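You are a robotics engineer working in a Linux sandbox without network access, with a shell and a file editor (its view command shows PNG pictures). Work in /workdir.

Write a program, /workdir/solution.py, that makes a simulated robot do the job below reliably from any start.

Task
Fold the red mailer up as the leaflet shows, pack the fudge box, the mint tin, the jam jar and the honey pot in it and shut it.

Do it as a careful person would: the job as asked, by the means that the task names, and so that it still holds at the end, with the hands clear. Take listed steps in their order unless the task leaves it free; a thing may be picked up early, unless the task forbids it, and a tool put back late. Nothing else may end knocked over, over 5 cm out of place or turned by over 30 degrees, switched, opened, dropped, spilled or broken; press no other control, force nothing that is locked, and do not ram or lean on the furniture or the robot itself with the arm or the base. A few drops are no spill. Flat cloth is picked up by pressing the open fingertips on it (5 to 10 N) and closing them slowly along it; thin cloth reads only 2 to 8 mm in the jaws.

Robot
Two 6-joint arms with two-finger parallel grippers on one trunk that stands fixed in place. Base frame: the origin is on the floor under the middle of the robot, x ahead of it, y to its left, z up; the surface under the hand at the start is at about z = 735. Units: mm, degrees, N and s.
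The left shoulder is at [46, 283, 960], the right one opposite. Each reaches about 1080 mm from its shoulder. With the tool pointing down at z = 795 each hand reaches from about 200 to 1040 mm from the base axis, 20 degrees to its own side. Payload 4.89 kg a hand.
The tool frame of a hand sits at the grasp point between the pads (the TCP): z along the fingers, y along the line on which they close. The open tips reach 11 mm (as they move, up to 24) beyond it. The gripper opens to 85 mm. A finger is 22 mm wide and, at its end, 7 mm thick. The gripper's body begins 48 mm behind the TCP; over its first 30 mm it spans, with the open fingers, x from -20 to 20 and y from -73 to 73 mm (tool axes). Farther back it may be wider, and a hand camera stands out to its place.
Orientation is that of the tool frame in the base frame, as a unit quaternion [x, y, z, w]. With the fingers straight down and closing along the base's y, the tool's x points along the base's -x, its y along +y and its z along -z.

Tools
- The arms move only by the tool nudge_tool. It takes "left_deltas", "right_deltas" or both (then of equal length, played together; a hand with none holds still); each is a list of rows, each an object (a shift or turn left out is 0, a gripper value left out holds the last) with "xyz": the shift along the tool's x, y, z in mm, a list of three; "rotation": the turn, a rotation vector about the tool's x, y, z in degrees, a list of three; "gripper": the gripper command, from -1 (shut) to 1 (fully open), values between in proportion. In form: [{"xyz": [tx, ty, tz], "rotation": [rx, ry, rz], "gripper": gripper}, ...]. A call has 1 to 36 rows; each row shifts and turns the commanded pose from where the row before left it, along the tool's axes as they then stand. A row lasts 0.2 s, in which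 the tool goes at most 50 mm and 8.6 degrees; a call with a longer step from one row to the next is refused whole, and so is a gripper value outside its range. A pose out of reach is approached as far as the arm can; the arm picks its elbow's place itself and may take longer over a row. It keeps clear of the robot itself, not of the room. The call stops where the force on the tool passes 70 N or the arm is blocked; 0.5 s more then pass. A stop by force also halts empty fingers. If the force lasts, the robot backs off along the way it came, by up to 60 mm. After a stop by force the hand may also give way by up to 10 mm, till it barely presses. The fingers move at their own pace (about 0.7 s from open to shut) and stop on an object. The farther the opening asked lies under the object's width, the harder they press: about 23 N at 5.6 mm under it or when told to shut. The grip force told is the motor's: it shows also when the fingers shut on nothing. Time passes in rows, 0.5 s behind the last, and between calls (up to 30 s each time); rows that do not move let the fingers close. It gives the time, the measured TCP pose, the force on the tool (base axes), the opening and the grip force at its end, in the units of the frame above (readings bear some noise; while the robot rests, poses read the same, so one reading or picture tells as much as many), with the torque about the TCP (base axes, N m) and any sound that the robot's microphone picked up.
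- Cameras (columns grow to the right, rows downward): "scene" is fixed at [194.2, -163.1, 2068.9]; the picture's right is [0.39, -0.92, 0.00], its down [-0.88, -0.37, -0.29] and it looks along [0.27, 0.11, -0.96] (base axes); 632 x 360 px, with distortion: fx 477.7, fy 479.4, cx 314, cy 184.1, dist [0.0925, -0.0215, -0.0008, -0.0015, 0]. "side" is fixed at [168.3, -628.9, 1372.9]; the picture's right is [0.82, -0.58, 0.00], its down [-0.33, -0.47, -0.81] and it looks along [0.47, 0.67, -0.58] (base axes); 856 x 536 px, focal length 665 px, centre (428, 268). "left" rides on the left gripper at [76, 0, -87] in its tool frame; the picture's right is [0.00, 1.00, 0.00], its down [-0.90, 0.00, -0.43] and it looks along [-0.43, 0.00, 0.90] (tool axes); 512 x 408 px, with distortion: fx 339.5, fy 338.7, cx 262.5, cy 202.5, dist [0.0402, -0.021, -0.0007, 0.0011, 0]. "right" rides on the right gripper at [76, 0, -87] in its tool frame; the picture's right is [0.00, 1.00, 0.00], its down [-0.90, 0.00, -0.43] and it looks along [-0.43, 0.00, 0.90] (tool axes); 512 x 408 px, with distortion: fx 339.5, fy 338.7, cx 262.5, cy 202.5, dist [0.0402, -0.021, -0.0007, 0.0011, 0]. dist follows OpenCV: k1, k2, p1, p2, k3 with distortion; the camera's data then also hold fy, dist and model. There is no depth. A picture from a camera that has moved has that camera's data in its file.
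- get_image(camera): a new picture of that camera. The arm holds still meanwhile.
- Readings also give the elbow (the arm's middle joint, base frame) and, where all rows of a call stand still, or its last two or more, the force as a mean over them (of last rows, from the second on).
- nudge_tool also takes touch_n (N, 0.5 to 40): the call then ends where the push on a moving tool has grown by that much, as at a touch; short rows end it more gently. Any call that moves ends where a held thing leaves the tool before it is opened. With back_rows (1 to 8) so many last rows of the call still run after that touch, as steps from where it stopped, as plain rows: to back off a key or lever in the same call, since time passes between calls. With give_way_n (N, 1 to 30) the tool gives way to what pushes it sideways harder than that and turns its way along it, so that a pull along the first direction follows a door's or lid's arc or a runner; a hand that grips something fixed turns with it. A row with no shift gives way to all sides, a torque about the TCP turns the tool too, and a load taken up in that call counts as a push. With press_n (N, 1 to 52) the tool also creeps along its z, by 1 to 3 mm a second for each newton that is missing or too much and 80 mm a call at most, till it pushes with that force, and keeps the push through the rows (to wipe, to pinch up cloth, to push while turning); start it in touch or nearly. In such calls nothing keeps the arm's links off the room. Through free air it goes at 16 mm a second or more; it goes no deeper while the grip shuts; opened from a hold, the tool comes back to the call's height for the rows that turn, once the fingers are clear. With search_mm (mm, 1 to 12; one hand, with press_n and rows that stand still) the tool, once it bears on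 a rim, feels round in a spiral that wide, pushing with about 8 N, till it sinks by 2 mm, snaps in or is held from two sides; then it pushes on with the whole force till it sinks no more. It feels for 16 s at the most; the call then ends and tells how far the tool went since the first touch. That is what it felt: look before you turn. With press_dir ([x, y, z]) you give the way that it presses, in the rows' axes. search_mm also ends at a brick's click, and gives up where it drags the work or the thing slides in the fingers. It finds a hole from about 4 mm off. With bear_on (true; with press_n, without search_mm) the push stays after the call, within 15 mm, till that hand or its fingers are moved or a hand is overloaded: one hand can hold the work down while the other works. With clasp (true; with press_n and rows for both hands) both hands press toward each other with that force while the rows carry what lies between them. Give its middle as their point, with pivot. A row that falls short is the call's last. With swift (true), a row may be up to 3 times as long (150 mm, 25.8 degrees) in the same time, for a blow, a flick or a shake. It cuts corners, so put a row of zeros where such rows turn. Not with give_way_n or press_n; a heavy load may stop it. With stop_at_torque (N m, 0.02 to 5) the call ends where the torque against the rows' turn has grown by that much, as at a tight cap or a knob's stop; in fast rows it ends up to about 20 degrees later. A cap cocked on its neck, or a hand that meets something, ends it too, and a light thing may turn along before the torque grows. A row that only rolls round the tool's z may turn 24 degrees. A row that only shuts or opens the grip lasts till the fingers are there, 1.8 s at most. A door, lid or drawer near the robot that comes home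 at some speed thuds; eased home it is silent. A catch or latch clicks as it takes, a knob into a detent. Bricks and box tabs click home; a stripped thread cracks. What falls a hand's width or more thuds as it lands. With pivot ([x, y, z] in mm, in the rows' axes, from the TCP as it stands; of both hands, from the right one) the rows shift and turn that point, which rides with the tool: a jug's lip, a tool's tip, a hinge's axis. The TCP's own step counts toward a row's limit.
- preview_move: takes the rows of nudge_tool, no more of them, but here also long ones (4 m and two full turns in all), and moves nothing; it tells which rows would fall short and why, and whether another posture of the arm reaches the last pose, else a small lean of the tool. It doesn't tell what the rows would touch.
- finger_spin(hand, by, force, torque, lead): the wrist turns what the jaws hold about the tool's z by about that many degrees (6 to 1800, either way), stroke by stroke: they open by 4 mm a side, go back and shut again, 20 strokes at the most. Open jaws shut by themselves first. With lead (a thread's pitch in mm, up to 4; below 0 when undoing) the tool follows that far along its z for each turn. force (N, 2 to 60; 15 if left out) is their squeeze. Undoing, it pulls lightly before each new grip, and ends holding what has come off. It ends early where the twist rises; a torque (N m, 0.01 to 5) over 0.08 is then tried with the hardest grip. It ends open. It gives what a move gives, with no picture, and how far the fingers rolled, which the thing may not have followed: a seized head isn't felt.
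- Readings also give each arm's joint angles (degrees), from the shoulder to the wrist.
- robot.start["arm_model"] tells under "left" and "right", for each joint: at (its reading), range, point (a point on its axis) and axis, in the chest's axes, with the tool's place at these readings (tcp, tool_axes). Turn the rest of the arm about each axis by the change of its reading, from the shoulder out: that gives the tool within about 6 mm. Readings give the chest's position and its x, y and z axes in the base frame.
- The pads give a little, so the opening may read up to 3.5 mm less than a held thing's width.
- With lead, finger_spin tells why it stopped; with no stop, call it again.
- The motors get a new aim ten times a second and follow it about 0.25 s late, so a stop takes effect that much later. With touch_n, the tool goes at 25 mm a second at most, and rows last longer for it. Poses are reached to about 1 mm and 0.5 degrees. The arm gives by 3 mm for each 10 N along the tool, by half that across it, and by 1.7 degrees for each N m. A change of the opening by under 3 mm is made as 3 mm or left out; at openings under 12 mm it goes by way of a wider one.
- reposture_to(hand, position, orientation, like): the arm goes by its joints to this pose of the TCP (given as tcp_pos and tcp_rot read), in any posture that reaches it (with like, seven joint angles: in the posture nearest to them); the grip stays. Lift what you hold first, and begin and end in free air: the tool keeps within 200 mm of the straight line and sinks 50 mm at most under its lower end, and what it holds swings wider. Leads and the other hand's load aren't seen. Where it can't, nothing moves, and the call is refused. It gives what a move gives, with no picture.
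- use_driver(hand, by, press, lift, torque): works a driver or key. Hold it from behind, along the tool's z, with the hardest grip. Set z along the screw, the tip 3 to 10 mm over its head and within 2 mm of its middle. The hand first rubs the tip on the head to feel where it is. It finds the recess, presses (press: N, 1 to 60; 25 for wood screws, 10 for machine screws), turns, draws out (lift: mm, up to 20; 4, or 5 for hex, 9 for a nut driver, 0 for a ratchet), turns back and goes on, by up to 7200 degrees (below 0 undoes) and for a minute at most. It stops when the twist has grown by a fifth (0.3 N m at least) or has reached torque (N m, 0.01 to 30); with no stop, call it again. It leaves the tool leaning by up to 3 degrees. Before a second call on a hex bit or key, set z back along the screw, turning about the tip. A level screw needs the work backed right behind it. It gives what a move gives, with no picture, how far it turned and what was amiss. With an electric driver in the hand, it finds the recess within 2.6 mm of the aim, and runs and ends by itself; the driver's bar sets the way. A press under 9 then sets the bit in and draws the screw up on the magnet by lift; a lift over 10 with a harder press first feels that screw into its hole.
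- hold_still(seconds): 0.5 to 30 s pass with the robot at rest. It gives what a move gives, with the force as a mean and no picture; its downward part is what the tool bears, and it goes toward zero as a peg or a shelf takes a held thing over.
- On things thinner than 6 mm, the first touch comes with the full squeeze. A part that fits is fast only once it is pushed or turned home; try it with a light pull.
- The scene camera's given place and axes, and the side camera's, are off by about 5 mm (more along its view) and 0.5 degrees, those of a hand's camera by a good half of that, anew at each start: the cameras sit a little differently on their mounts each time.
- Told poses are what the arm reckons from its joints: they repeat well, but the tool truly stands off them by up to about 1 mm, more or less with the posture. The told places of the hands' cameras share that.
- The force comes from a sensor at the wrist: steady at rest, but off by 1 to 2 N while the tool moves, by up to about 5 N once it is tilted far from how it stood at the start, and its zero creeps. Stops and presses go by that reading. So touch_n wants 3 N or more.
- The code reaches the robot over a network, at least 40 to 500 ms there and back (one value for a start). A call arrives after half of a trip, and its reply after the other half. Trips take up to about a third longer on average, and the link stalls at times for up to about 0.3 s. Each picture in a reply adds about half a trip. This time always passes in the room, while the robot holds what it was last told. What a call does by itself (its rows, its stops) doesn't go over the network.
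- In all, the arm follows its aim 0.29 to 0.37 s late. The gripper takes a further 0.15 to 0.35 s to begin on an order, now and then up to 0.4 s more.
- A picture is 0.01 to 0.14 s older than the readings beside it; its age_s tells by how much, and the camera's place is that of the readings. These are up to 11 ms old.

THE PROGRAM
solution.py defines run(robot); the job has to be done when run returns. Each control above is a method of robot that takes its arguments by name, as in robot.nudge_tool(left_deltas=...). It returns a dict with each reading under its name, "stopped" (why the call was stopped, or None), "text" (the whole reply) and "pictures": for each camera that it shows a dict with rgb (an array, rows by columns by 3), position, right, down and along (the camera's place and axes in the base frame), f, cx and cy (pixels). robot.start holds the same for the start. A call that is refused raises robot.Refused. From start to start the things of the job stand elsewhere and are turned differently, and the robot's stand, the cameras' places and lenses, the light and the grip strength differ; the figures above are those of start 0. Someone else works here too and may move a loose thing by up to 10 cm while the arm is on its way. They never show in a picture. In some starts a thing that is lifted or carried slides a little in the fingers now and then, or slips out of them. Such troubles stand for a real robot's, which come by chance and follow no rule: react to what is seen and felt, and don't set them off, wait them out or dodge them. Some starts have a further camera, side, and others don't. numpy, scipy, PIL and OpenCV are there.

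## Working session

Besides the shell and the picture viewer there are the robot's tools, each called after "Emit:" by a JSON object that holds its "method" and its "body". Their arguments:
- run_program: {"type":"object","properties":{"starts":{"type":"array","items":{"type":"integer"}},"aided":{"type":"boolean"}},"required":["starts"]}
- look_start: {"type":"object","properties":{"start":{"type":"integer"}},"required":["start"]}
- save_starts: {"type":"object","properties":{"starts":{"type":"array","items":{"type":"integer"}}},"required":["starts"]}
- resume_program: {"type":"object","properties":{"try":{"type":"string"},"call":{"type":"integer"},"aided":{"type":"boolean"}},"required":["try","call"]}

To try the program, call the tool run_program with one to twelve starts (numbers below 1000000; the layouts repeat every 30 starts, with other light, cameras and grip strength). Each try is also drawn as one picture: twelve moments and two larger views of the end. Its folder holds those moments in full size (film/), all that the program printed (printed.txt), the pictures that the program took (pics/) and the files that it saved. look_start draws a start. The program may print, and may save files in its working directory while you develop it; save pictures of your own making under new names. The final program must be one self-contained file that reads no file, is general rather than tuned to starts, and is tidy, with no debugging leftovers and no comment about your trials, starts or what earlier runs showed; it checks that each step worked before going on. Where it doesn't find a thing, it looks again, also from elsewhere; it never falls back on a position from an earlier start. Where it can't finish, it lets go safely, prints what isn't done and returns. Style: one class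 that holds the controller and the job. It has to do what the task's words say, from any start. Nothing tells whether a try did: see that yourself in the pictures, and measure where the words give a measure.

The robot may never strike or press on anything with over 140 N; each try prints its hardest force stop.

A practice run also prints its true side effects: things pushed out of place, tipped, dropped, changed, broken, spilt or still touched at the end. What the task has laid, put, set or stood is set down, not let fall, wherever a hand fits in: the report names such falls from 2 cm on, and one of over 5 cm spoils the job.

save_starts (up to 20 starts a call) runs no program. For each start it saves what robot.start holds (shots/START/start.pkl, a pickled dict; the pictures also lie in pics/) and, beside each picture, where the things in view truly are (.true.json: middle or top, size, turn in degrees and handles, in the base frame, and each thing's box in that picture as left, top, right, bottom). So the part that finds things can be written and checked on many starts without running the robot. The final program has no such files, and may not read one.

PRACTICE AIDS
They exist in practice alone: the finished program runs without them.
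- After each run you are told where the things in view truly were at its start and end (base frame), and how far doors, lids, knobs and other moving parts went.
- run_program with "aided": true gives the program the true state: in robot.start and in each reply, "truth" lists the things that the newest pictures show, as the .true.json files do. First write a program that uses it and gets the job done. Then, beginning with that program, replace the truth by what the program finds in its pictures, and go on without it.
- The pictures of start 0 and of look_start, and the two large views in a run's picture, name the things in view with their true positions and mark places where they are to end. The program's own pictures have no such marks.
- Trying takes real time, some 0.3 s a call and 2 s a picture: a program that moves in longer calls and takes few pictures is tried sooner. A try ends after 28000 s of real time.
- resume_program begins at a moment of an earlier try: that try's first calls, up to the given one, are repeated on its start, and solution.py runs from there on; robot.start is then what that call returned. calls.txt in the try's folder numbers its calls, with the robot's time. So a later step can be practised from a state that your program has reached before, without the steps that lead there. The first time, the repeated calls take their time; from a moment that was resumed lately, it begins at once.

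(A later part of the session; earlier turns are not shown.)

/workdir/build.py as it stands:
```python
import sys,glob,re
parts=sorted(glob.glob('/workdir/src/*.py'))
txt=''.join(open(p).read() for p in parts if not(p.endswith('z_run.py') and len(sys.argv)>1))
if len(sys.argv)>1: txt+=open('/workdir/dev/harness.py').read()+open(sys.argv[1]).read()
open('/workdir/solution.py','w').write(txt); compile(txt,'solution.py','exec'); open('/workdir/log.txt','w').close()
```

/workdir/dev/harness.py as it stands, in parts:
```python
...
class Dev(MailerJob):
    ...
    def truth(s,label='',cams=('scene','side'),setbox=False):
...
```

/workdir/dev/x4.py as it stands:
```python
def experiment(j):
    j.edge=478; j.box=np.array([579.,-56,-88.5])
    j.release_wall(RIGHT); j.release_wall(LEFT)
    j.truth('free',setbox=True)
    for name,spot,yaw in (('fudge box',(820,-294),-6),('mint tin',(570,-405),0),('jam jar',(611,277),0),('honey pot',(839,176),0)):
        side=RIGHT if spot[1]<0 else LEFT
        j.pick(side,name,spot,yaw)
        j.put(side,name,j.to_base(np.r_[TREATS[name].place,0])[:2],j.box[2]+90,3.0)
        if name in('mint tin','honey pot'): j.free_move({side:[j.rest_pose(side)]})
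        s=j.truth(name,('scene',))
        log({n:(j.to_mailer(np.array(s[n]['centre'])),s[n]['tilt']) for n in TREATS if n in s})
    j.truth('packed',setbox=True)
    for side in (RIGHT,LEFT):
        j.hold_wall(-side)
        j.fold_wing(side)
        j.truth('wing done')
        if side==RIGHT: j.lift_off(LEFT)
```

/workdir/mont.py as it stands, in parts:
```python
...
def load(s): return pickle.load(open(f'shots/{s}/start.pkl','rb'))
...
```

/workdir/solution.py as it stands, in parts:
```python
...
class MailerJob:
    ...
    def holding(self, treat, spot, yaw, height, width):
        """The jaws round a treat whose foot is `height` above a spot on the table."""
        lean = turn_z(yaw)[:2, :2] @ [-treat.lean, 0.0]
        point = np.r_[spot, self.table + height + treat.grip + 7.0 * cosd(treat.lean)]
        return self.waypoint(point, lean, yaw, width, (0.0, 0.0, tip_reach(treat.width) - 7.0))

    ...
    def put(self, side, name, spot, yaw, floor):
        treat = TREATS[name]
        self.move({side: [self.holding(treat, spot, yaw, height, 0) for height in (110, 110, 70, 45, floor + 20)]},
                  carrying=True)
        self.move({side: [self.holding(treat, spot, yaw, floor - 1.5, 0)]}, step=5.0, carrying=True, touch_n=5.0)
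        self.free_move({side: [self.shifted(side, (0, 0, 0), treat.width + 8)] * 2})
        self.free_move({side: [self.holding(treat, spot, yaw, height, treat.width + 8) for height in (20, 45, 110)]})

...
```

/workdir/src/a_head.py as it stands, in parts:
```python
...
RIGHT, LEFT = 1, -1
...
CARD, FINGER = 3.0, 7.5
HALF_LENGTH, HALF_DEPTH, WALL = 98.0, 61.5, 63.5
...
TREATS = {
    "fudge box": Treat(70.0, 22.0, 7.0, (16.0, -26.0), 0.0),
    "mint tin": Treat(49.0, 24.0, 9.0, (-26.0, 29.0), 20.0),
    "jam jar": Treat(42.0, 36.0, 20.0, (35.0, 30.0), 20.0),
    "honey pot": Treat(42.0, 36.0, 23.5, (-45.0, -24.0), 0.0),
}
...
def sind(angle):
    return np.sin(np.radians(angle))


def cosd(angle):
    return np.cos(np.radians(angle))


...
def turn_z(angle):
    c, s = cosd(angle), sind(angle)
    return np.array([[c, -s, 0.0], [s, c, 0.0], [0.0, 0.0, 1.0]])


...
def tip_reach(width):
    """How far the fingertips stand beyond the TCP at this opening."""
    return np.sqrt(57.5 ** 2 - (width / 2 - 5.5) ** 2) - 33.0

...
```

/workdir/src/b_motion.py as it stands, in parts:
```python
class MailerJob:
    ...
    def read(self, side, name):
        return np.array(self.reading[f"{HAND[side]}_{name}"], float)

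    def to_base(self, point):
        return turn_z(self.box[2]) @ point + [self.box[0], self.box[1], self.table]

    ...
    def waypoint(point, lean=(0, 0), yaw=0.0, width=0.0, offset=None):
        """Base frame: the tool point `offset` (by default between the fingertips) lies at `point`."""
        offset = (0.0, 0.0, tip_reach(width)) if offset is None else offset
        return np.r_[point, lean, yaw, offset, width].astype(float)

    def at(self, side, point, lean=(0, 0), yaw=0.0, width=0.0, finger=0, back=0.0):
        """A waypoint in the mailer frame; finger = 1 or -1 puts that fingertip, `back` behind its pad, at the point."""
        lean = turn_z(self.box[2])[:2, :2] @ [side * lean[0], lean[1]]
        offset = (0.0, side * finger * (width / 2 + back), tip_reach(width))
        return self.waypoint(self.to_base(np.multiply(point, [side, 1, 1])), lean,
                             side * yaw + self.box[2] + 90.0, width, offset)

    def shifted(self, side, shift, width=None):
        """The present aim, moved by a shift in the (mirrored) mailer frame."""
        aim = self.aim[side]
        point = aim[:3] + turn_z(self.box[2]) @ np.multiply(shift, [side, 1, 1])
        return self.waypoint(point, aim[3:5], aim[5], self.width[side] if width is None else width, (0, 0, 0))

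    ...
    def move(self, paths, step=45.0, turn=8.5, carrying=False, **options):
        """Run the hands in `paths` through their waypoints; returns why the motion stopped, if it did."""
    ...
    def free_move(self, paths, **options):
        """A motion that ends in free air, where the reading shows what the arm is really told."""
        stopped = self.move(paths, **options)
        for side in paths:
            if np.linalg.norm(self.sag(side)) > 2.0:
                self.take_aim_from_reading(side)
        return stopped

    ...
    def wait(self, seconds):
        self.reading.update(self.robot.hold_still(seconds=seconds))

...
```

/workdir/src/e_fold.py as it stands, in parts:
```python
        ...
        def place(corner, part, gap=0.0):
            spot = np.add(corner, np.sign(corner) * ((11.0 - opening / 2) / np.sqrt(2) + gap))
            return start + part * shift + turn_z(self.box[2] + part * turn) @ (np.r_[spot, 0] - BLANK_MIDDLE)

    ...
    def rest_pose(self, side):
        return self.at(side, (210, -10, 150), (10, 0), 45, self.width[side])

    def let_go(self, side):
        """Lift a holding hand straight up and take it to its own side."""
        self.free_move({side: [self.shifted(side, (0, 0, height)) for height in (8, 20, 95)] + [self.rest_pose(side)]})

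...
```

Emit:
{"method": "resume_program", "body": {"try": "052_start23", "call": 217, "aided": true}}

```text
start 23: the program ran to its end; ended at 434 s after 25 calls; force stops 1, the hardest at 70 N; side effects: gift box front is still touched; gift jam is still touched; picture: runs/053_start23/film.png
truly, at the start (base frame, mm): red mailer middle [612.0, -38.0, 736.0], turned -102.0 degrees; fudge box middle [820.0, -294.0, 746.0], turned 84.0 degrees; red mailer inside top [616.0, -39.0, 738.0], turned -102.0 degrees; mint tin middle [570.0, -405.0, 747.0], turned -159.0 degrees; jam jar middle [611.0, 277.0, 753.0], turned 24.0 degrees; honey pot middle [839.0, 176.0, 753.0], turned 43.0 degrees; red mailer left inner wall middle [653.0, 157.0, 736.0], turned to 0.0 degrees (shut 90.0, open 0.0); red mailer left wall top middle [646.0, 123.0, 736.0], turned to 0.0 degrees (shut 90.0, open 0.0); red mailer left front ear middle [548.0, 101.0, 736.0], turned to -0.0 degrees (shut 90.0, open 0.0); red mailer left outer wall middle [639.0, 89.0, 736.0], turned to 0.0 degrees (shut 90.0, open 0.0); red mailer right inner wall middle [570.0, -233.0, 736.0], turned to 0.0 degrees (shut 90.0, open 0.0); red mailer right wall top middle [577.0, -199.0, 736.0], turned to 0.0 degrees (shut 90.0, open 0.0); red mailer right outer wall middle [584.0, -165.0, 736.0], turned to 0.0 degrees (shut 90.0, open 0.0); red mailer left back ear middle [727.0, 63.0, 736.0], turned to 0.0 degrees (shut 90.0, open 0.0); red mailer right back ear middle [676.0, -177.0, 736.0], turned to 0.0 degrees (shut 90.0, open 0.0); red mailer right front ear middle [496.0, -138.0, 736.0], turned to -0.0 degrees (shut 90.0, open 0.0)
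truly, at the end (base frame, mm): red mailer middle [435.0, -36.0, 782.0], turned 179.0 degrees; fudge box middle [554.0, -131.0, 746.0], turned 98.0 degrees; red mailer inside top [437.0, -38.0, 778.0], turned 179.0 degrees; mint tin middle [612.0, -89.0, 747.0], turned -75.0 degrees; jam jar middle [605.0, -94.0, 801.0], turned 25.0 degrees; honey pot middle [839.0, 176.0, 753.0], turned 43.0 degrees; red mailer left wall top middle [521.0, -101.0, 821.0], turned to 92.8 degrees (shut 90.0, open 0.0); red mailer left outer wall middle [524.0, -70.0, 823.0], turned to 89.6 degrees (shut 90.0, open 0.0); red mailer left lid wing middle [550.0, -156.0, 793.0], turned to -0.5 degrees (shut 90.0, open 0.0); red mailer left inner wall middle [518.0, -70.0, 820.0], turned to 86.6 degrees (shut 90.0, open 0.0); red mailer left front ear middle [507.0, -69.0, 852.0], turned to 89.6 degrees (shut 90.0, open 0.0); red mailer back wall middle [461.0, -67.0, 726.0], turned to 91.2 degrees (shut 90.0, open 0.0); red mailer lid middle [450.0, -153.0, 746.0], turned to 22.5 degrees (shut 90.0, open 0.0); red mailer tuck flap middle [434.0, -234.0, 776.0], turned to 2.5 degrees (shut 90.0, open 0.0); red mailer front wall middle [409.0, -69.0, 836.0], turned to 91.2 degrees (shut 90.0, open 0.0); red mailer right inner wall middle [353.0, -67.0, 742.0], turned to 90.1 degrees (shut 90.0, open 0.0)
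truly, parts that move: red mailer left inner wall turns from 90 (shut) to 0 (open) degrees: 0 at the start, 0 to 138.9 on the way, 86.6 at the end; red mailer left wall top turns from 90 (shut) to 0 (open) degrees: 0 at the start, 0 to 94.8 on the way, 92.8 at the end; red mailer left front ear turns from 90 (shut) to 0 (open) degrees: -0 at the start, -0 to 95.7 on the way, 89.6 at the end; red mailer left outer wall turns from 90 (shut) to 0 (open) degrees: 0 at the start, 0 to 90.5 on the way, 89.6 at the end; red mailer right inner wall turns from 90 (shut) to 0 (open) degrees: 0 at the start, 0 to 138.5 on the way, 90.1 at the end; red mailer right wall top turns from 90 (shut) to 0 (open) degrees: 0 at the start, 0 to 89.7 on the way, 89.4 at the end; red mailer right outer wall turns from 90 (shut) to 0 (open) degrees: 0 at the start, -0.6 to 90.5 on the way, 89.6 at the end; red mailer left back ear turns from 90 (shut) to 0 (open) degrees: 0 at the start, 0 to 94.5 on the way, 89.6 at the end
```

```bash
cd /workdir && cat log.txt
```

```text
----------- 10:40:11
t383.4 R tip[209.8 -11.4 139.9] e[-0.1 -1.9 -10.1] F[-1.2 -0.5 0. ] w8.7 
t387.3 L tip[210.1 -9.9 149.5] e[0.2 -0.2 -0.5] F[-0.9 0.5 -0.1] w9.9 
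== free [580.0, -58.0, 736.0] -89.0 tilt 0 lFE=90 lO=90 lT=93 rBE=90 rFE=90 rI=92 rO=90 rT=87
   box [580.  -58.  -88.8] 3
t391.7 R tip[240.9 235.1 12.3] e[0.1 -0.  0. ] F[-0.6 0.3 0.2] w84.9 
t394.2 R tip[240.8 234.9  7.3] e[-0. -0.1 0.2] F[-0.6 0.3 -0.2] w70.1 
t395.8 R tip[240.8 234.7 116.8] e[-0. -0.3 -0.3] F[-0.2 0.1 -1.5] w70.1 
t398.9 R tip[15.8 -25.4 41.2] e[-0.  1. 11.1] F[-0.3 -0.6 23.8] w70.1 
t400.0 R tip[16.4 -25.  44.3] e[0. 0. 0.] F[2.6 -1.5 8.7] w70.1 stopped in row 2 (right hand): the force on the tool changed by as much as was asked; the commanded pose now lies on the row's line, as far along as the tool got
t402.8 R tip[16.4 -25.4 48.6] e[-0. -0.4 1.5] F[-0.2 0.1 0.3] w78.7 
t404.4 R tip[14.6 -28.2 115.7] e[-1.5 -2.4 -4.2] F[-0.3 0. -0.5] w78.7 
== fudge box [487.0, 32.0, 737.0] -109.0 tilt 0 BW=91 lT=93 rBE=90 rI=92 rO=90 rT=87 TUCK=3
{'fudge box': (array([ 16.5, -25.3,  11. ]), 0), 'mint tin': (array([346.7, -17.1,  12. ]), 0), 'jam jar': (array([-334.3,   37.8,   18. ]), 0), 'honey pot': (array([-228.7,  263.7,   18. ]), 0)}
t407.7 R tip[347.6 -17.5 20.1] e[0.9 0.7 1.5] F[-1. -0.2 -0.1] w84.9 
t409.7 R tip[346.8 -13.8 10.6] e[0. 0.9 1.7] F[-0.8 -0.5 -0.1] w48.4 
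t411.2 R tip[346.4 -14.8 120.6] e[-0.3 -0.1 1.7] F[-1.1 -0.5 -1. ] w48.4 
t414.6 R tip[-26.5 30.1 37.8] e[-0.3 -0.8 6.1] F[1.3 -1.8 14.3] w48.4 
t415.8 R tip[-26.2 30.  38.2] e[0. 0. 0.] F[1. -0.  4.8] w48.4 stopped in row 3 (right hand): the force on the tool changed by as much as was asked; the commanded pose now lies on the row's line, as far along as the tool got
t418.2 R tip[-25.9 29.6 41.2] e[0.3 0.4 1.3] F[0.2 -0.4 2.4] w57.7 
t419.8 R tip[-26.6 29.9 118.6] e[-0.6 -1.2 -2.1] F[-0.6 -0.5 -0.5] w57.7 
t422.1 R tip[209.7 -10. 151.5] e[-0.3 -0.1 1.3] F[-0.6 -0.2 -0.2] w57.7 
== mint tin [528.0, 64.0, 736.0] -117.0 tilt 0 BW=90 FW=89 lFE=90 lI=86 lO=90 lT=93 LID=24 TUCK=2
{'fudge box': (array([ 21.6, -18.4,  11. ]), 0), 'mint tin': (array([-28.5,  26.6,  12. ]), 0), 'jam jar': (array([-334.3,   37.8,   18. ]), 0), 'honey pot': (array([-228.7,  263.7,   18. ]), 0)}
t426.3 L tip[334.2 37.9 31.9] e[-0.  1.5 1.1] F[-1.3 0.8 -0.2] w85.2 
t428.9 L tip[334.2 42.  20.5] e[0.1 1.4 0.9] F[-1.2 -0.  0.2] w38.4 
t430.4 L tip[334.7 40. 130.2] e[0.5 -0.6 0.6] F[-0.9 -0.2 -0.1] w38.4 
Traceback (most recent call last):
  File "solution.py", line 591, in run
    try: experiment(j)
         ~~~~~~~~~~^^^
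  File "solution.py", line 601, in experiment
    j.put(side,name,j.to_base(np.r_[TREATS[name].place,0])[:2],j.box[2]+90,3.0)
    ~~~~~^^^^^^^^^^^^^^^^^^^^^^^^^^^^^^^^^^^^^^^^^^^^^^^^^^^^^^^^^^^^^^^^^^^^^^
  File "solution.py", line 495, in put
    self.move({side: [self.holding(treat, spot, yaw, height, 0) for height in (110, 110, 70, 45, floor + 20)]},
    ~~~~~~~~~^^^^^^^^^^^^^^^^^^^^^^^^^^^^^^^^^^^^^^^^^^^^^^^^^^^^^^^^^^^^^^^^^^^^^^^^^^^^^^^^^^^^^^^^^^^^^^^^^^
  File "solution.py", line 546, in move
    r=super().move(paths,**k)
  File "solution.py", line 224, in move
    raise Trouble(stopped)
<run_path>.Trouble: stopped in row 13 (left hand): the force on the tool passed its limit at 70 N (the readings are from after the stop); the commanded pose is now the measured one

real 61
```

```bash
cd /workdir && cat > src/f_pack.py <<'E'

    # ---------------------------------------------------------------- packing

    def holding(self, treat, spot, yaw, height, width):
        """The jaws round a treat whose foot is `height` above a spot on the table."""
        lean = turn_z(yaw)[:2, :2] @ [-treat.lean, 0.0]
        point = np.r_[spot, self.table + height + treat.grip + 7.0 * cosd(treat.lean)]
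        return self.waypoint(point, lean, yaw, width, (0.0, 0.0, tip_reach(treat.width) - 7.0))

    def pick(self, side, treat, spot, yaw):
        self.free_move({side: [self.holding(treat, spot, yaw, height, 85) for height in (130, 40, 0, 0)]})
        self.move({side: [self.holding(treat, spot, yaw, 0, 0)] * 3})
        self.move({side: [self.holding(treat, spot, yaw, height, 0) for height in (15, 100)]}, carrying=True)

    def set_down(self, side, treat, spot, yaw, floor):
        self.move({side: [self.holding(treat, spot, yaw, height, 0) for height in (70, 70, 45, floor + 20)]}, carrying=True)
        self.move({side: [self.holding(treat, spot, yaw, floor - 1.5, 0)]}, step=5.0, carrying=True, touch_n=5.0)
        self.free_move({side: [self.shifted(side, (0, 0, 0), treat.width + 8)] * 2})
        self.free_move({side: [self.holding(treat, spot, yaw, height, treat.width + 8) for height in (20, 45, 75)]})

    def put_in(self, side, treat):
        """Carry a treat round the front of the open lid to its place in the box."""
        def way(width):
            return [self.holding(treat, self.to_base([x, -15.0, 0.0])[:2], self.box[2] + 90.0, 100, width)
                    for x in (side * 240.0, treat.place[0])]

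        self.move({side: way(0)}, carrying=True)
        self.set_down(side, treat, self.to_base(np.r_[treat.place, 0])[:2], self.box[2] + 90.0, CARD)
        self.free_move({side: way(self.width[side])[::-1]})
E
python3 - <<'E'
s=open('/workdir/dev/x4.py').read()
s=s.replace("j.pick(side,name,","j.pick(side,TREATS[name],").replace("j.put(side,name,j.to_base(np.r_[TREATS[name].place,0])[:2],j.box[2]+90,3.0)","j.put_in(side,TREATS[name])").replace("        if name in('mint tin','honey pot'): j.free_move({side:[j.rest_pose(side)]})\n","")
open('/workdir/dev/x4.py','w').write(s)
s=open('/workdir/src/e_fold.py').read()
s=s.replace("(10, 0), 45, self.width[side])","(10, 0), 45, 40)")
open('/workdir/src/e_fold.py','w').write(s)
E
python3 build.py dev/x4.py
```

```text
(no output)
```

Emit:
{"method": "resume_program", "body": {"try": "052_start23", "call": 217, "aided": true}}

```text
start 23: the program ran to its end; ended at 520 s after 78 calls; force stops 0; side effects: gift box right side is still touched; gift box right roll is still touched; picture: runs/054_start23/film.png
truly, at the start (base frame, mm): red mailer middle [612.0, -38.0, 736.0], turned -102.0 degrees; fudge box middle [820.0, -294.0, 746.0], turned 84.0 degrees; red mailer inside top [616.0, -39.0, 738.0], turned -102.0 degrees; mint tin middle [570.0, -405.0, 747.0], turned -159.0 degrees; jam jar middle [611.0, 277.0, 753.0], turned 24.0 degrees; honey pot middle [839.0, 176.0, 753.0], turned 43.0 degrees; red mailer left inner wall middle [653.0, 157.0, 736.0], turned to 0.0 degrees (shut 90.0, open 0.0); red mailer left wall top middle [646.0, 123.0, 736.0], turned to 0.0 degrees (shut 90.0, open 0.0); red mailer left front ear middle [548.0, 101.0, 736.0], turned to -0.0 degrees (shut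 90.0, open 0.0); red mailer left outer wall middle [639.0, 89.0, 736.0], turned to 0.0 degrees (shut 90.0, open 0.0); red mailer right inner wall middle [570.0, -233.0, 736.0], turned to 0.0 degrees (shut 90.0, open 0.0); red mailer right wall top middle [577.0, -199.0, 736.0], turned to 0.0 degrees (shut 90.0, open 0.0); red mailer right outer wall middle [584.0, -165.0, 736.0], turned to 0.0 degrees (shut 90.0, open 0.0); red mailer left back ear middle [727.0, 63.0, 736.0], turned to 0.0 degrees (shut 90.0, open 0.0); red mailer right back ear middle [676.0, -177.0, 736.0], turned to 0.0 degrees (shut 90.0, open 0.0); red mailer right front ear middle [496.0, -138.0, 736.0], turned to -0.0 degrees (shut 90.0, open 0.0)
truly, at the end (base frame, mm): red mailer middle [580.0, -58.0, 736.0], turned -89.0 degrees; fudge box middle [554.0, -75.0, 749.0], turned 92.0 degrees; red mailer inside top [584.0, -58.0, 738.0], turned -89.0 degrees; mint tin middle [610.0, -32.0, 750.0], turned -158.0 degrees; jam jar middle [609.0, -93.0, 756.0], turned 25.0 degrees; honey pot middle [554.0, -13.0, 756.0], turned 44.0 degrees; red mailer right wall top middle [582.0, -152.0, 800.0], turned to 86.9 degrees (shut 90.0, open 0.0); red mailer right outer wall middle [582.0, -156.0, 768.0], turned to 90.4 degrees (shut 90.0, open 0.0); red mailer right inner wall middle [582.0, -149.0, 769.0], turned to 92.5 degrees (shut 90.0, open 0.0); red mailer right lid wing middle [623.0, -143.0, 861.0], turned to 92.0 degrees (shut 90.0, open 0.0); red mailer front wall middle [518.0, -59.0, 768.0], turned to 89.5 degrees (shut 90.0, open 0.0); red mailer back wall middle [642.0, -57.0, 768.0], turned to 89.4 degrees (shut 90.0, open 0.0); red mailer lid middle [644.0, -57.0, 859.0], turned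 to -1.4 degrees (shut 90.0, open 0.0); red mailer left lid wing middle [619.0, 30.0, 861.0], turned to 90.5 degrees (shut 90.0, open 0.0); red mailer left wall top middle [578.0, 37.0, 799.0], turned to 92.6 degrees (shut 90.0, open 0.0); red mailer left outer wall middle [578.0, 41.0, 768.0], turned to 89.6 degrees (shut 90.0, open 0.0)
truly, parts that move: red mailer left inner wall turns from 90 (shut) to 0 (open) degrees: 0 at the start, 0 to 86.7 on the way, 86.7 at the end; red mailer left wall top turns from 90 (shut) to 0 (open) degrees: 0 at the start, 0 to 94.4 on the way, 92.6 at the end; red mailer left front ear turns from 90 (shut) to 0 (open) degrees: -0 at the start, -0 to 90 on the way, 90 at the end; red mailer left outer wall turns from 90 (shut) to 0 (open) degrees: 0 at the start, 0 to 89.8 on the way, 89.6 at the end; red mailer right inner wall turns from 90 (shut) to 0 (open) degrees: 0 at the start, 0 to 92.5 on the way, 92.5 at the end; red mailer right wall top turns from 90 (shut) to 0 (open) degrees: 0 at the start, 0 to 88.3 on the way, 86.9 at the end; red mailer right outer wall turns from 90 (shut) to 0 (open) degrees: 0 at the start, 0 to 90.4 on the way, 90.4 at the end; red mailer left back ear turns from 90 (shut) to 0 (open) degrees: 0 at the start, 0 to 0 on the way, 0 at the end
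```

```bash
cd /workdir && cat log.txt
```

```text
----------- 10:42:29
t383.4 R tip[209.7 -10.3 140.1] e[-0.1 -0.8 -10. ] F[-1.2 -0.5 -0.2] w40.3 
t387.3 L tip[210.3 -10.2 149.5] e[0.4 -0.5 -0.5] F[-1.  0.8 -0.4] w40.0 
== free [580.0, -58.0, 736.0] -89.0 tilt 0 lFE=90 lI=86 lO=90 lT=93 rFE=90 rI=92 rO=90 rT=87
   box [579.7 -57.7 -88.5] 3
t391.7 R tip[242.6 233.2 12.8] e[0.3 -1.  0.5] F[-0.4 0.4 0. ] w84.9 
t393.7 R tip[242.7 233.3  7.9] e[0.4 -0.9 0.8] F[-0.7 0.1 0.2] w70.1 
t395.0 R tip[241.8 233.4 107.1] e[-0.5 -0.8 0. ] F[0.1 0.1 -1.3] w70.1 
t398.8 R tip[17.3 -16. 107.2] e[1.2 -1.  0.1] F[-0.2 0.1 -0.9] w70.1 
t401.2 R tip[16.7 -27.7 30.5] e[0.6 -1.7 0.4] F[-0.4 0.2 -0.4] w70.1 
t403.2 R tip[16.8 -27.6 11. ] e[0. 0. 0.] F[-0.3 0.4 0.3] w70.1 stopped in row 5 (right hand): the force on the tool changed by as much as was asked; the commanded pose now lies on the row's line, as far along as the tool got
t404.9 R tip[16.7 -27.6 13.8] e[-0.1 0.  0. ] F[-0.1 0.1 0.1] w78.7 
t406.2 R tip[16.2 -26.1 85.2] e[0.2 -0.1 0.3] F[-0.2 -0.3 -0.9] w78.7 
t408.2 R tip[240.4 -16.1 110.1] e[0.4 -1.2 0.2] F[-0.7 0.1 -0.1] w78.7 
== fudge box [580.0, -58.0, 736.0] -89.0 tilt 0 lFE=90 lI=86 lO=90 lT=93 rFE=90 rI=92 rO=90 rT=87
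{'fudge box': (array([ 16.7, -26.1,  14. ]), 0), 'mint tin': (array([347. , -18.5,  12. ]), 0), 'jam jar': (array([-333.8,   39.8,   18. ]), 0), 'honey pot': (array([-227. ,  265.2,   18. ]), 0)}
t410.5 R tip[347. -20.9 18.7] e[0.1 -1.3 0.1] F[-0.7 -0.5 -0.2] w84.9 
t412.6 R tip[347. -17.4  9.1] e[-0. -1.3 0.2] F[-1.1 -0.4 0.1] w48.4 
t414.0 R tip[347.5 -16.7 109.1] e[0.5 -0.5 0.2] F[-0.6 -0.5 -0.9] w48.4 
t417.4 R tip[-25. -11.8 108.9] e[1. 0.7 0. ] F[-0.8 0.1 -0.9] w48.4 
t419.9 R tip[-25.4 30.9 31.5] e[0.6 -0.5 -0.4] F[-0.7 -0.7 -0.9] w48.4 
t421.9 R tip[-25.4 31.2 12.2] e[0. 0. 0.] F[-1.1 -0.2 0.1] w48.4 stopped in row 5 (right hand): the force on the tool changed by as much as was asked; the commanded pose now lies on the row's line, as far along as the tool got
t423.6 R tip[-25.4 30.6 13.8] e[0.  0. -0.1] F[-0.8 -0.3 -0.1] w57.7 
t425.0 R tip[-26.  30.7 85.8] e[-0.1 -0.1 0.2] F[-0.7 -0.3 -0.3] w57.7 
t427.3 R tip[239.7 -13. 111.3] e[-0.3 0.2 0.7] F[-1.2 -0.4 -1. ] w57.7 
== mint tin [580.0, -58.0, 736.0] -89.0 tilt 0 lFE=90 lI=86 lO=90 lT=93 rFE=90 rI=92 rO=90 rT=87
{'fudge box': (array([ 16.7, -26.1,  14. ]), 0), 'mint tin': (array([-25.9,  30. ,  15. ]), 0), 'jam jar': (array([-333.8,   39.8,   18. ]), 0), 'honey pot': (array([-227. ,  265.2,   18. ]), 0)}
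t431.5 L tip[333.6 39.8 30.6] e[-0.1 1.4 -0.2] F[-1.1 -0.4 0.9] w85.2 
t433.6 L tip[333.6 44.  19.6] e[-0.  1.4 -0. ] F[-1. -0.  0.7] w38.4 
t434.9 L tip[333.6 41.3 119.8] e[0. -1.2 0.2] F[-0.7 0.3 -0.3] w38.4 
t437.9 L tip[-35.6 -13.2 120.1] e[-0.5 -1.  0.5] F[-0.7 0.7 -0.6] w38.4 
t439.6 L tip[-35.4 32.2 43.7] e[-0.4 -0.6 1.1] F[-0.5 0.5 -0.1] w38.4 
t441.3 L tip[-35.4 32.7 22.4] e[-0.4 -0.1 1.3] F[-0.7 -0. -0.9] w38.4 
t442.9 L tip[-35.3 32.  24.1] e[-0.3 -0.2 1.3] F[-0.8 -0.2 -0.3] w49.9 
t444.2 L tip[-34.7 31.2 98. ] e[0.4 -1.  1.7] F[-1.2 0.3 0.3] w49.9 
t446.7 L tip[240. -13.8 121.2] e[0.2 -1. -0.1] F[-0.7 -0.5 0.2] w49.9 
== jam jar [580.0, -58.0, 736.0] -89.0 tilt 0 lFE=90 lI=86 lO=90 lT=93 rFE=90 rI=92 rO=90 rT=87
{'fudge box': (array([ 16.7, -26.1,  14. ]), 0), 'mint tin': (array([-25.9,  30. ,  15. ]), 0), 'jam jar': (array([36.1, 28.4, 21. ]), 0), 'honey pot': (array([-227. ,  265.2,   18. ]), 0)}
t449.9 L tip[226.2 264.8 38.6] e[-0.8 -0.5 3.6] F[-0.8 0.3 0.4] w85.2 
t451.9 L tip[226.9 266.  23.4] e[-0.  0.7 0.3] F[-1.1 0.8 -0.4] w38.8 
t453.3 L tip[226.8 265.4 122.4] e[-0.2 0.2 -0.7] F[-1.6 -0.1 -1.1] w38.8 
t456.5 L tip[45.7 -15.4 122.8] e[0.7 -0.5 -0.3] F[-0.7 -0.6 -0.7] w38.8 
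t458.2 L tip[46.2 -23.8 46.5] e[1.3 0.2 0.4] F[-1.1 -0.4 -0.7] w38.8 
t460.1 L tip[45.9 -23.6 26.9] e[-0. 0. 0.] F[-0.7 -0.3 1.3] w38.8 stopped in row 5 (left hand): the force on the tool changed by as much as was asked; the commanded pose now lies on the row's line, as far along as the tool got
t461.9 L tip[45.8 -23.7 28.6] e[-0.1 -0.1 0. ] F[-1.1 -0.4 0.8] w49.9 
t463.3 L tip[45.1 -24.1 99.8] e[0.1 -0.1 0. ] F[-1.3 -0.3 0. ] w49.9 
t465.2 L tip[240.6 -15.3 124.3] e[0.7 -0.4 -0.5] F[-1.3 0.5 0.2] w49.9 
== honey pot [580.0, -58.0, 736.0] -89.0 tilt 0 lFE=90 lI=86 lO=90 lT=93 rFE=90 rI=92 rO=90 rT=87
{'fudge box': (array([ 16.7, -26.1,  14. ]), 0), 'mint tin': (array([-25.9,  30. ,  15. ]), 0), 'jam jar': (array([36.1, 28.4, 21. ]), 0), 'honey pot': (array([-45.3, -24.5,  21. ]), 0)}
== packed [580.0, -58.0, 736.0] -89.0 tilt 0 lFE=90 lI=86 lO=90 lT=93 rFE=90 rI=92 rO=90 rT=87
   box [579.7 -57.7 -88.5] 3
t470.3 L tip[102.9 -8.  66.7] e[-0.1 0.1 -0.9] F[-1.6 0.5 -0.9] w60.1 
t472.3 L tip[102.5 -7.4 61.4] e[-0. 0. 0.] F[-0.8 -2.6 30.7] w62.3 
t474.8 R tip[113.1 103.3 118.6] e[-0.8 -0.1 0.7] F[-0.9 0.3 0. ] w0.0 
t476.6 R tip[129.5 62. 119.1] e[-1.1 0.7 1.1] F[-1.2 1.7 -0.9] w0.0 
== wing [580.0, -58.0, 737.0] -89.0 tilt 0 FW=89 lFE=90 lI=86 lW=-6 lO=90 lT=93 rI=92 rW=11 rO=90 rT=87
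t478.6 R tip[112.5 29.9 119.1] e[-0.2 0.3 1.2] F[1.4 0.9 0.3] w0.0 
== wing [579.0, -58.0, 736.0] -89.0 tilt 0 lFE=90 lI=86 lW=-7 lO=90 lT=93 rFE=90 rI=92 rW=63 rO=90 rT=87
t480.5 R tip[80.5 21.8 118.1] e[-0.2 0.1 0.1] F[1.3 -0.3 0. ] w0.0 
== wing [579.0, -58.0, 737.0] -89.0 tilt 0 lFE=90 lI=86 lW=-2 lO=90 lT=93 rI=92 rW=118 rO=90 rT=87
t482.6 R tip[51.8 39.6 118.3] e[-1. -0.4 0.4] F[-0.2 -1.3 -0.6] w0.0 
== wing [579.0, -58.0, 736.0] -89.0 tilt 0 lFE=90 lI=86 lO=90 lT=93 LID=-3 rI=92 rW=159 rT=87 TUCK=4
t491.2 R tip[209.3 -11. 150.9] e[-0.8 -1.  0.9] F[-0.2 -0.1 -0.3] w40.0 
== wing done [580.0, -58.0, 736.0] -89.0 tilt 0 BW=89 FW=90 lFE=90 lI=86 lO=90 lT=93 rW=92 rT=87
t494.1 L tip[147.6 -7.4 150.8] e[0.4 -0. -0.2] F[-1.5 0.5 -1.5] w60.1 
t497.0 R tip[102.4 -8.  67.8] e[-0.7 0.1 0.3] F[-0.8 0.  0. ] w60.1 
t499.0 R tip[102.8 -6.6 61.7] e[0. 0. 0.] F[-1.4 -2.5 29.2] w62.0 
t502.9 L tip[114. 102.9 118.9] e[0.3 -0.5 0.9] F[-0.6 1.4 -1. ] w0.0 
t504.6 L tip[130.8 61. 119.1] e[0.3 -0.4 1. ] F[-1.6 2.7 -1.7] w0.0 
== wing [580.0, -58.0, 736.0] -89.0 tilt 0 FW=90 lI=87 lW=9 lO=90 lT=93 rFE=90 rI=92 rW=92 rO=90 rT=87
t506.6 L tip[113.5 29.6 118.2] e[1. -0.  0.1] F[0.9 3. -0.9] w0.0 
== wing [579.0, -58.0, 737.0] -89.0 tilt 0 lFE=90 lI=87 lW=59 lO=90 lT=93 rFE=90 rI=92 rW=92 rO=90 rT=87
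t508.5 L tip[81.3 20.9 118. ] e[0.9 -0.9 -0.1] F[1.4 0.8 0.6] w0.0 
== wing [579.0, -58.0, 737.0] -89.0 tilt 0 lI=87 lW=116 lO=90 lT=93 LID=3 rFE=90 rI=92 rW=92 rO=90 rT=87
t510.5 L tip[53.6 38.9 118.4] e[0.9 -1.1 0.5] F[0. -0.2 0.4] w0.0 
== wing [580.0, -58.0, 736.0] -89.0 tilt 0 lW=156 lO=90 lT=93 LID=-3 rFE=90 rI=92 rW=92 rO=90 rT=87 TUCK=4
t519.2 L tip[210.3 -11.1 150.2] e[0.3 -1.  0.2] F[-1.2 0.5 -0.4] w40.0 
== wing done [580.0, -58.0, 736.0] -89.0 tilt 0 BW=89 FW=90 lW=90 lT=93 rFE=90 rI=92 rW=92 rO=90 rT=87
real 184
```

```bash
cd /workdir && cat >> src/g_shut.py <<'E'

    def tuck_in(self, side):
        """Fold the tuck flap over, then straddle it and the lid and swing both down till the flap is in the box."""
        def straddle(lid, tuck, width=44.0, out=0.0):
            lean = lid - 38.0
            along = np.interp(tuck, [0, 110], [42, 35])
            turns = np.array([lid, lid + tuck, lid + tuck - 90.0, lean])
            lengths = np.array([119.5, along, CARD / 2, out])
            point = (15, HALF_DEPTH - lengths @ sind(turns), 64.5 + lengths @ cosd(turns))
            return self.at(side, point, (8, -lean), 90, width, 1, FINGER if lid + tuck < 90 + lean else 0.0)

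        self.free_move({side: [self.at(side, (210, 30, 270), (10, 10), 90, 44), straddle(-5, -15, out=40), straddle(0, -15)]})
        self.truth('behind',('scene',))
        for tucks in ((0,12,24),(36,48,60),(72,84,96),(104,112)):
            self.move({side: [straddle(0, tuck) for tuck in tucks]})
            self.truth('tuck',('scene','side'))
        for lids in ((6,12,18),(24,30,36),(42,48,54),(58,62,66),(70,73)):
            self.move({side: [straddle(lid, np.interp(lid,[62,73],[112,104])) for lid in lids]})
            self.truth('lid',('scene','side'))
        self.free_move({side: [straddle(73, 104, 50, 15), straddle(73, 104, 60, 60)]})

    def press_lid(self, side):
        self.free_move({side: [self.at(side, (10, -42, height), (8, 0), 0, 60) for height in (150, 110)]})
        self.move({side: [self.at(side, (10, -42, 63), (8, 0), 0, 60)]}, step=6.0)
        self.wait(6.0)
        self.truth('pressed',('scene','side'))
        self.let_go(side)
E
cat > dev/x4.py <<'E'
def experiment(j):
    j.edge=478; j.box=np.array([579.7,-57.7,-88.5])
    j.tuck_in(LEFT)
    j.truth('released')
    j.press_lid(LEFT)
    j.truth('done')
    j.let_go(RIGHT)
    j.wait(10)
    j.truth('done')
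E
python3 build.py dev/x4.py; tail -1 runs/054_start23/calls.txt
```

```text
295 519.6 s get_image
```

Emit:
{"method": "resume_program", "body": {"try": "054_start23", "call": 295, "aided": true}}

```text
start 23: the program ran to its end; ended at 524 s after 1 calls; force stops 0; side effects: gift box right side is still touched; gift box right roll is still touched; picture: runs/055_start23/film.png
truly, at the start (base frame, mm): red mailer middle [612.0, -38.0, 736.0], turned -102.0 degrees; fudge box middle [820.0, -294.0, 746.0], turned 84.0 degrees; red mailer inside top [616.0, -39.0, 738.0], turned -102.0 degrees; mint tin middle [570.0, -405.0, 747.0], turned -159.0 degrees; jam jar middle [611.0, 277.0, 753.0], turned 24.0 degrees; honey pot middle [839.0, 176.0, 753.0], turned 43.0 degrees; red mailer left inner wall middle [653.0, 157.0, 736.0], turned to 0.0 degrees (shut 90.0, open 0.0); red mailer left wall top middle [646.0, 123.0, 736.0], turned to 0.0 degrees (shut 90.0, open 0.0); red mailer left front ear middle [548.0, 101.0, 736.0], turned to -0.0 degrees (shut 90.0, open 0.0); red mailer left outer wall middle [639.0, 89.0, 736.0], turned to 0.0 degrees (shut 90.0, open 0.0); red mailer right inner wall middle [570.0, -233.0, 736.0], turned to 0.0 degrees (shut 90.0, open 0.0); red mailer right wall top middle [577.0, -199.0, 736.0], turned to 0.0 degrees (shut 90.0, open 0.0); red mailer right outer wall middle [584.0, -165.0, 736.0], turned to 0.0 degrees (shut 90.0, open 0.0); red mailer left back ear middle [727.0, 63.0, 736.0], turned to 0.0 degrees (shut 90.0, open 0.0); red mailer right back ear middle [676.0, -177.0, 736.0], turned to 0.0 degrees (shut 90.0, open 0.0); red mailer right front ear middle [496.0, -138.0, 736.0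], turned to -0.0 degrees (shut 90.0, open 0.0)
truly, at the end (base frame, mm): red mailer middle [580.0, -58.0, 736.0], turned -89.0 degrees; fudge box middle [554.0, -75.0, 749.0], turned 92.0 degrees; red mailer inside top [584.0, -58.0, 738.0], turned -89.0 degrees; mint tin middle [610.0, -32.0, 750.0], turned -158.0 degrees; jam jar middle [609.0, -93.0, 756.0], turned 25.0 degrees; honey pot middle [554.0, -13.0, 756.0], turned 44.0 degrees; red mailer right wall top middle [582.0, -152.0, 800.0], turned to 86.8 degrees (shut 90.0, open 0.0); red mailer right outer wall middle [582.0, -156.0, 768.0], turned to 90.4 degrees (shut 90.0, open 0.0); red mailer right inner wall middle [582.0, -149.0, 769.0], turned to 92.5 degrees (shut 90.0, open 0.0); red mailer right lid wing middle [623.0, -143.0, 861.0], turned to 92.0 degrees (shut 90.0, open 0.0); red mailer tuck flap middle [646.0, -57.0, 947.0], turned to 3.6 degrees (shut 90.0, open 0.0); red mailer front wall middle [518.0, -59.0, 768.0], turned to 89.5 degrees (shut 90.0, open 0.0); red mailer back wall middle [642.0, -57.0, 768.0], turned to 89.4 degrees (shut 90.0, open 0.0); red mailer lid middle [644.0, -57.0, 859.0], turned to -1.4 degrees (shut 90.0, open 0.0); red mailer left lid wing middle [619.0, 30.0, 861.0], turned to 90.5 degrees (shut 90.0, open 0.0); red mailer left wall top middle [578.0, 37.0, 799.0], turned to 92.6 degrees (shut 90.0, open 0.0)
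truly, parts that move: red mailer left inner wall turns from 90 (shut) to 0 (open) degrees: 0 at the start, 0 to 0 on the way, 0 at the end; red mailer left wall top turns from 90 (shut) to 0 (open) degrees: 0 at the start, 0 to 94.4 on the way, 92.6 at the end; red mailer left front ear turns from 90 (shut) to 0 (open) degrees: -0 at the start, -0 to 90 on the way, 90 at the end; red mailer left outer wall turns from 90 (shut) to 0 (open) degrees: 0 at the start, 0 to 89.8 on the way, 89.6 at the end; red mailer right inner wall turns from 90 (shut) to 0 (open) degrees: 0 at the start, 0 to 92.5 on the way, 92.5 at the end; red mailer right wall top turns from 90 (shut) to 0 (open) degrees: 0 at the start, 0 to 88.3 on the way, 86.8 at the end; red mailer right outer wall turns from 90 (shut) to 0 (open) degrees: 0 at the start, 0 to 90.4 on the way, 90.4 at the end; red mailer left back ear turns from 90 (shut) to 0 (open) degrees: 0 at the start, 0 to 0 on the way, 0 at the end
```

```bash
cd /workdir && cat log.txt
```

```text
----------- 10:49:28
Traceback (most recent call last):
  File "solution.py", line 625, in run
    try: experiment(j)
         ~~~~~~~~~~^^^
  File "solution.py", line 630, in experiment
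    j.tuck_in(LEFT)
    ~~~~~~~~~^^^^^^
  File "solution.py", line 539, in tuck_in
    self.free_move({side: [self.at(side, (210, 30, 270), (10, 10), 90, 44), straddle(-5, -15, out=40), straddle(0, -15)]})
    ~~~~~~~~~~~~~~^^^^^^^^^^^^^^^^^^^^^^^^^^^^^^^^^^^^^^^^^^^^^^^^^^^^^^^^^^^^^^^^^^^^^^^^^^^^^^^^^^^^^^^^^^^^^^^^^^^^^^^^
  File "solution.py", line 229, in free_move
    stopped = self.move(paths, **options)
  File "solution.py", line 580, in move
    r=super().move(paths,**k)
  File "solution.py", line 224, in move
    raise Trouble(stopped)
<run_path>.Trouble: the left hand fell short of its aim

real 6
```

```bash
cd /workdir && cat dev/fake.py; cat runs/055_start23/printed.txt | head; python3 - <<'E'
import pickle
s=pickle.load(open('shots/23/start.pkl','rb'))
import pprint; pprint.pprint(s['arm_model']['left'])
E
```

```text
"""Kinematic stand-in: python3 dev/fake.py expfile edge...  (reports joint margins, reach, clearances per call)"""
import pickle,sys,numpy as np,traceback,inspect
from scipy.spatial.transform import Rotation as Rot
START=pickle.load(open('/workdir/shots/23/start.pkl','rb'))
CH=np.array([0,0,960.])
def rod(a,t):
    K=np.array([[0,-a[2],a[1]],[a[2],0,-a[0]],[-a[1],a[0],0]]); return np.eye(3)+np.sin(t)*K+(1-np.cos(t))*K@K
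class Arm:
    def __init__(s,m):
        s.m={k:np.array(v,float) for k,v in m.items()}; s.q=s.m['at'].copy(); s.J=[0,1,3,4,5,6]
    def fk(s,q):
        R=np.eye(3); t=np.zeros(3); P=[];A=[]
        for i in s.J:
            p,a=s.m['point'][i],s.m['axis'][i]; P.append(R@p+t+CH); A.append(R@a)
            Q=rod(a/np.linalg.norm(a),np.radians(q[i]-s.m['at'][i])); t=R@(p-Q@p)+t; R=R@Q
        return R@s.m['tcp']+t+CH, R@s.m['tool_axes'].T, np.array(P),np.array(A)
    def ik(s,p,R):
        q=s.q.copy()
        for it in range(40):
            p0,R0,P,A=s.fk(q); e=np.r_[p-p0,200*Rot.from_matrix(R@R0.T).as_rotvec()]
            if np.abs(e).max()<0.05: break
            Jm=np.vstack([np.cross(A,p0-P).T,200*A.T]); d=np.degrees(Jm.T@np.linalg.solve(Jm@Jm.T+25*np.eye(6),e))
            q[s.J]+=d*min(1,15/np.abs(d).max()); q[3]=max(q[3],2)
        s.q=q; return np.abs(e).max()
    def balls(s,w):
        p,R,P,A=s.fk(s.q); B=[]
        def seg(a,b,r): B.extend([*(a+(b-a)*u),r] for u in np.linspace(0,1,int(np.linalg.norm(b-a)/30)+2))
        off=A[1]*np.dot(P[1]-P[0],A[1])
        seg(P[1],P[2]+off-A[1]*np.dot(P[2]-P[0],A[1]),58); seg(P[2],P[3],42); seg(P[3],P[4],45); seg(P[4],P[5],45); seg(P[5],p-R[:,2]*90,45)
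        k=w/2; tr=np.sqrt(57.5**2-(k-5.5)**2)-33
        for x,y,z,r in [(76,0,-87,25),(50,0,-110,22),(-48,0,-110,20)]+[(0,g*y,z,r) for g in(1,-1) for y,z,r in((k+4,tr-10,10),(k+4,-10,11),(k+18,-30,16),(k*.25+44,-62,18),(25,-55,22))]: B.append([*(p+R@[x,y,z]),r])
        return np.array(B)
class Fake:
    class Refused(Exception): pass
    def __init__(s):
        s.start=dict(START); s.arm={h:Arm(START['arm_model'][h]) for h in('left','right')}; s.r={k:v for k,v in START.items() if k!='pictures'}
        s.pose={h:[np.array(START[h+'_tcp_pos'],float),Rot.from_quat(START[h+'_tcp_rot']).as_matrix(),85.] for h in s.arm}; s.seen=set()
    def nudge_tool(s,**k):
        n=max(len(k.get(h+'_deltas',[])) for h in s.arm); bad={}
        def note(key,v):
            if key not in bad or v<bad[key]: bad[key]=v
        for i in range(n):
            for h,a in s.arm.items():
                if h+'_deltas' not in k: continue
                row=k[h+'_deltas'][i]; P=s.pose[h]
                assert np.linalg.norm(row['xyz'])<=50 and np.linalg.norm(row['rotation'])<=8.6,row
                P[0]=P[0]+P[1]@row['xyz']; P[1]=P[1]@Rot.from_rotvec(row['rotation'],degrees=True).as_matrix(); P[2]=(row['gripper']+1)*42.5
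                e=a.ik(P[0],P[1])
                if e>1: note(h+' SHORT',-e)
                m=np.minimum(a.q-a.m['range'][:,0],a.m['range'][:,1]-a.q)
                for j in a.J:
                    if m[j]<15: note(f'{h} j{j}',m[j])
                if abs(np.sin(np.radians(a.q[5])))<0.35: note(h+' sing',abs(np.sin(np.radians(a.q[5])))*57)
            B={h:a.balls(s.pose[h][2]) for h,a in s.arm.items()}
            c=(np.linalg.norm(B['left'][:,None,:3]-B['right'][None,:,:3],axis=2)-B['left'][:,None,3]-B['right'][None,:,3]).min()
            if c<30: note('arms',c)
            for h,b in B.items():
                if h+'_deltas' not in k: continue
                big=b[b[:,3]>20]; z=(big[:,2]-big[:,3]).min()-735
                if z<15: note(h+' table',z)
                hb=b[-32:]; x=(hb[:,0]-hb[:,3]).min()
                if x<170: note(h+' trunk x',x)
        s.r['t']+=n*.2+.8
        for h,P in s.pose.items():
            s.r.update({h+'_tcp_pos':P[0].copy(),h+'_tcp_rot':Rot.from_matrix(P[1]).as_quat(),h+'_grip_width':P[2],h+'_joint angles':s.arm[h].q.copy()})
        if bad:
            fr=[f'{f.function}:{f.lineno}' for f in inspect.stack()[1:] if f.function not in('move','free_move','press','run','<module>','experiment')]
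            print('  ',fr[:3],{a:round(float(b)) for a,b in bad.items()})
        return dict(s.r,stopped=None,text='',pictures={})
    def hold_still(s,seconds): s.r['t']+=seconds; return dict(s.r,stopped=None,text='')
if __name__=='__main__':
    g={}; exec(compile(open('/workdir/solution.py').read(),'solution.py','exec'),g); g['log']=lambda *a:None
    class J(g['MailerJob']):
        def truth(s,*a,**k): pass
        def relocate(s,*a,**k): pass
    for e in map(float,sys.argv[2:]):
        r=Fake(); j=J(r); j.edge=e; j.box=np.array([e+np.interp(e,[400,490],[105,85]),np.interp(e,[400,490],[0,-60]),-90.]); print('edge',e)
        j.move({d:[j.rest_pose(d)] for d in(1,-1)})
        exec(sys.argv[1],dict(g,j=j)); print('  robot time',round(r.r['t']))
{'at': [7.12, 12.78, 0.0, 101.07, 113.83, 90.07, 7.11],
 'axis': [[0.0, 0.0, -1.0],
          [0.1239, 0.9923, 0.0],
          [0.0, 0.0, 0.0],
          [0.1239, 0.9923, 0.0],
          [-0.1239, -0.9923, 0.0],
          [0.9923, -0.1239, -0.0004],
          [0.0003, -0.0012, 1.0]],
 'point': [[60.0, 420.0, 0.0],
           [42.9, 283.1, 0.0],
           [42.9, 283.1, 0.0],
           [152.4, 401.4, 414.5],
           [508.2, 357.0, 255.9],
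           [492.5, 230.9, 255.9],
           [591.7, 218.7, 155.9]],
 'range': [[-170.0, 170.0],
           [-95.0, 112.0],
           [0.0, 0.0],
           [2.0, 164.0],
           [-66.0, 273.0],
           [-170.0, 170.0],
           [-175.0, 175.0]],
 'slides': [False, False, False, False, False, False, False],
 'tcp': [591.6, 218.8, 13.9],
 'tool_axes': [[-1.0, 0.0001, 0.0003],
               [0.0001, 1.0, 0.0012],
               [-0.0003, 0.0012, -1.0]]}
```

```bash
cd /workdir && python3 dev/fake.py "j.box=np.array([580,-58,-89.]);j.tuck_in(LEFT);j.press_lid(LEFT)" 478; python3 dev/fake.py "j.box=np.array([580,-58,-89.]);j.tuck_in(RIGHT);j.press_lid(RIGHT)" 478; python3 dev/fake.py "j.box=np.array([580,0,-89.]);j.tuck_in(RIGHT);j.press_lid(RIGHT)" 478
```

```text
edge 478.0
   ['tuck_in:539'] {'left SHORT': -572, 'left j4': -1062, 'left j1': -18, 'left table': -487}
   ['tuck_in:542'] {'left SHORT': -67, 'left j3': 0, 'left j4': -1341}
   ['tuck_in:542'] {'left j4': -1322}
   ['tuck_in:542'] {'left j4': -1316}
   ['tuck_in:542'] {'left j4': -1313}
   ['tuck_in:545'] {'left j4': -1301}
   ['tuck_in:545'] {'left j4': -1271}
   ['tuck_in:545'] {'left j4': -1242}
   ['tuck_in:545'] {'left j4': -1216}
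   ['tuck_in:545'] {'left j4': -1197}
   ['tuck_in:547'] {'left j4': -1198}
   ['press_lid:550'] {'left j4': -1249}
   ['press_lid:551'] {'left j4': -1243}
   ['let_go:296', 'press_lid:554'] {'left j4': -1250}
  robot time 35
edge 478.0
   ['tuck_in:539'] {'right j3': 0, 'right SHORT': -82, 'right j4': -271}
   ['tuck_in:542'] {'right j4': -241}
   ['tuck_in:542'] {'right j4': -236}
   ['tuck_in:542'] {'right j4': -231}
   ['tuck_in:542'] {'right j4': -228}
   ['tuck_in:545'] {'right j4': -218}
   ['tuck_in:545'] {'right j4': -189}
   ['tuck_in:545'] {'right j4': -159}
   ['tuck_in:545'] {'right j4': -130}
   ['tuck_in:545'] {'right j4': -107}
   ['tuck_in:547'] {'right j4': -108}
   ['press_lid:550'] {'right j4': -167}
   ['press_lid:551'] {'right j4': -160}
   ['let_go:296', 'press_lid:554'] {'right j4': -169}
  robot time 35
edge 478.0
   ['tuck_in:539'] {'right SHORT': -411, 'right j4': -970, 'right table': -139, 'right j3': 11}
   ['tuck_in:542'] {'right j4': -966}
   ['tuck_in:542'] {'right j4': -959}
   ['tuck_in:542'] {'right j4': -953}
   ['tuck_in:542'] {'right j4': -951}
   ['tuck_in:545'] {'right j4': -940}
   ['tuck_in:545'] {'right j4': -910}
   ['tuck_in:545'] {'right j4': -880}
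   ['tuck_in:545'] {'right j4': -853}
   ['tuck_in:545'] {'right j4': -831}
   ['tuck_in:547'] {'right j4': -832}
   ['press_lid:550'] {'right j4': -888}
   ['press_lid:551'] {'right j4': -881}
   ['let_go:296', 'press_lid:554'] {'right j4': -889}
  robot time 35
```

```bash
cd /workdir && python3 - <<'E'
s=open('src/g_shut.py').read()
a=s.index('        def straddle(');b=s.index("        self.truth('behind'")
s=s[:a]+'''        def straddle(lid, tuck, width=43.0, out=0.0):
            lean = np.interp(lid, [0, 20, 73], [-3, 0, 36])
            turns = np.array([lid, lid + tuck, lid + tuck - 90.0, lean])
            lengths = np.array([119.5, (43.0 * cosd(lid - lean) - 2.0) / sind(112), CARD / 2, out])
            point = (15, HALF_DEPTH - lengths @ sind(turns), 64.5 + lengths @ cosd(turns))
            return self.at(side, point, (12, -lean), 90, width, 1, FINGER if lid + tuck < 90 + lean else 0.0)

        self.free_move({side: [self.at(side, (200, 40, 265), (12, 0), 90, 43), straddle(-4, -12, out=35), straddle(-2, -12)]})
'''+s[b:]
open('src/g_shut.py','w').write(s)
E
python3 build.py dev/x4.py;python3 dev/fake.py "j.box=np.array([580,-58,-89.]);j.tuck_in(LEFT);j.press_lid(LEFT)" 478
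```

```text
edge 478.0
  robot time 34
```

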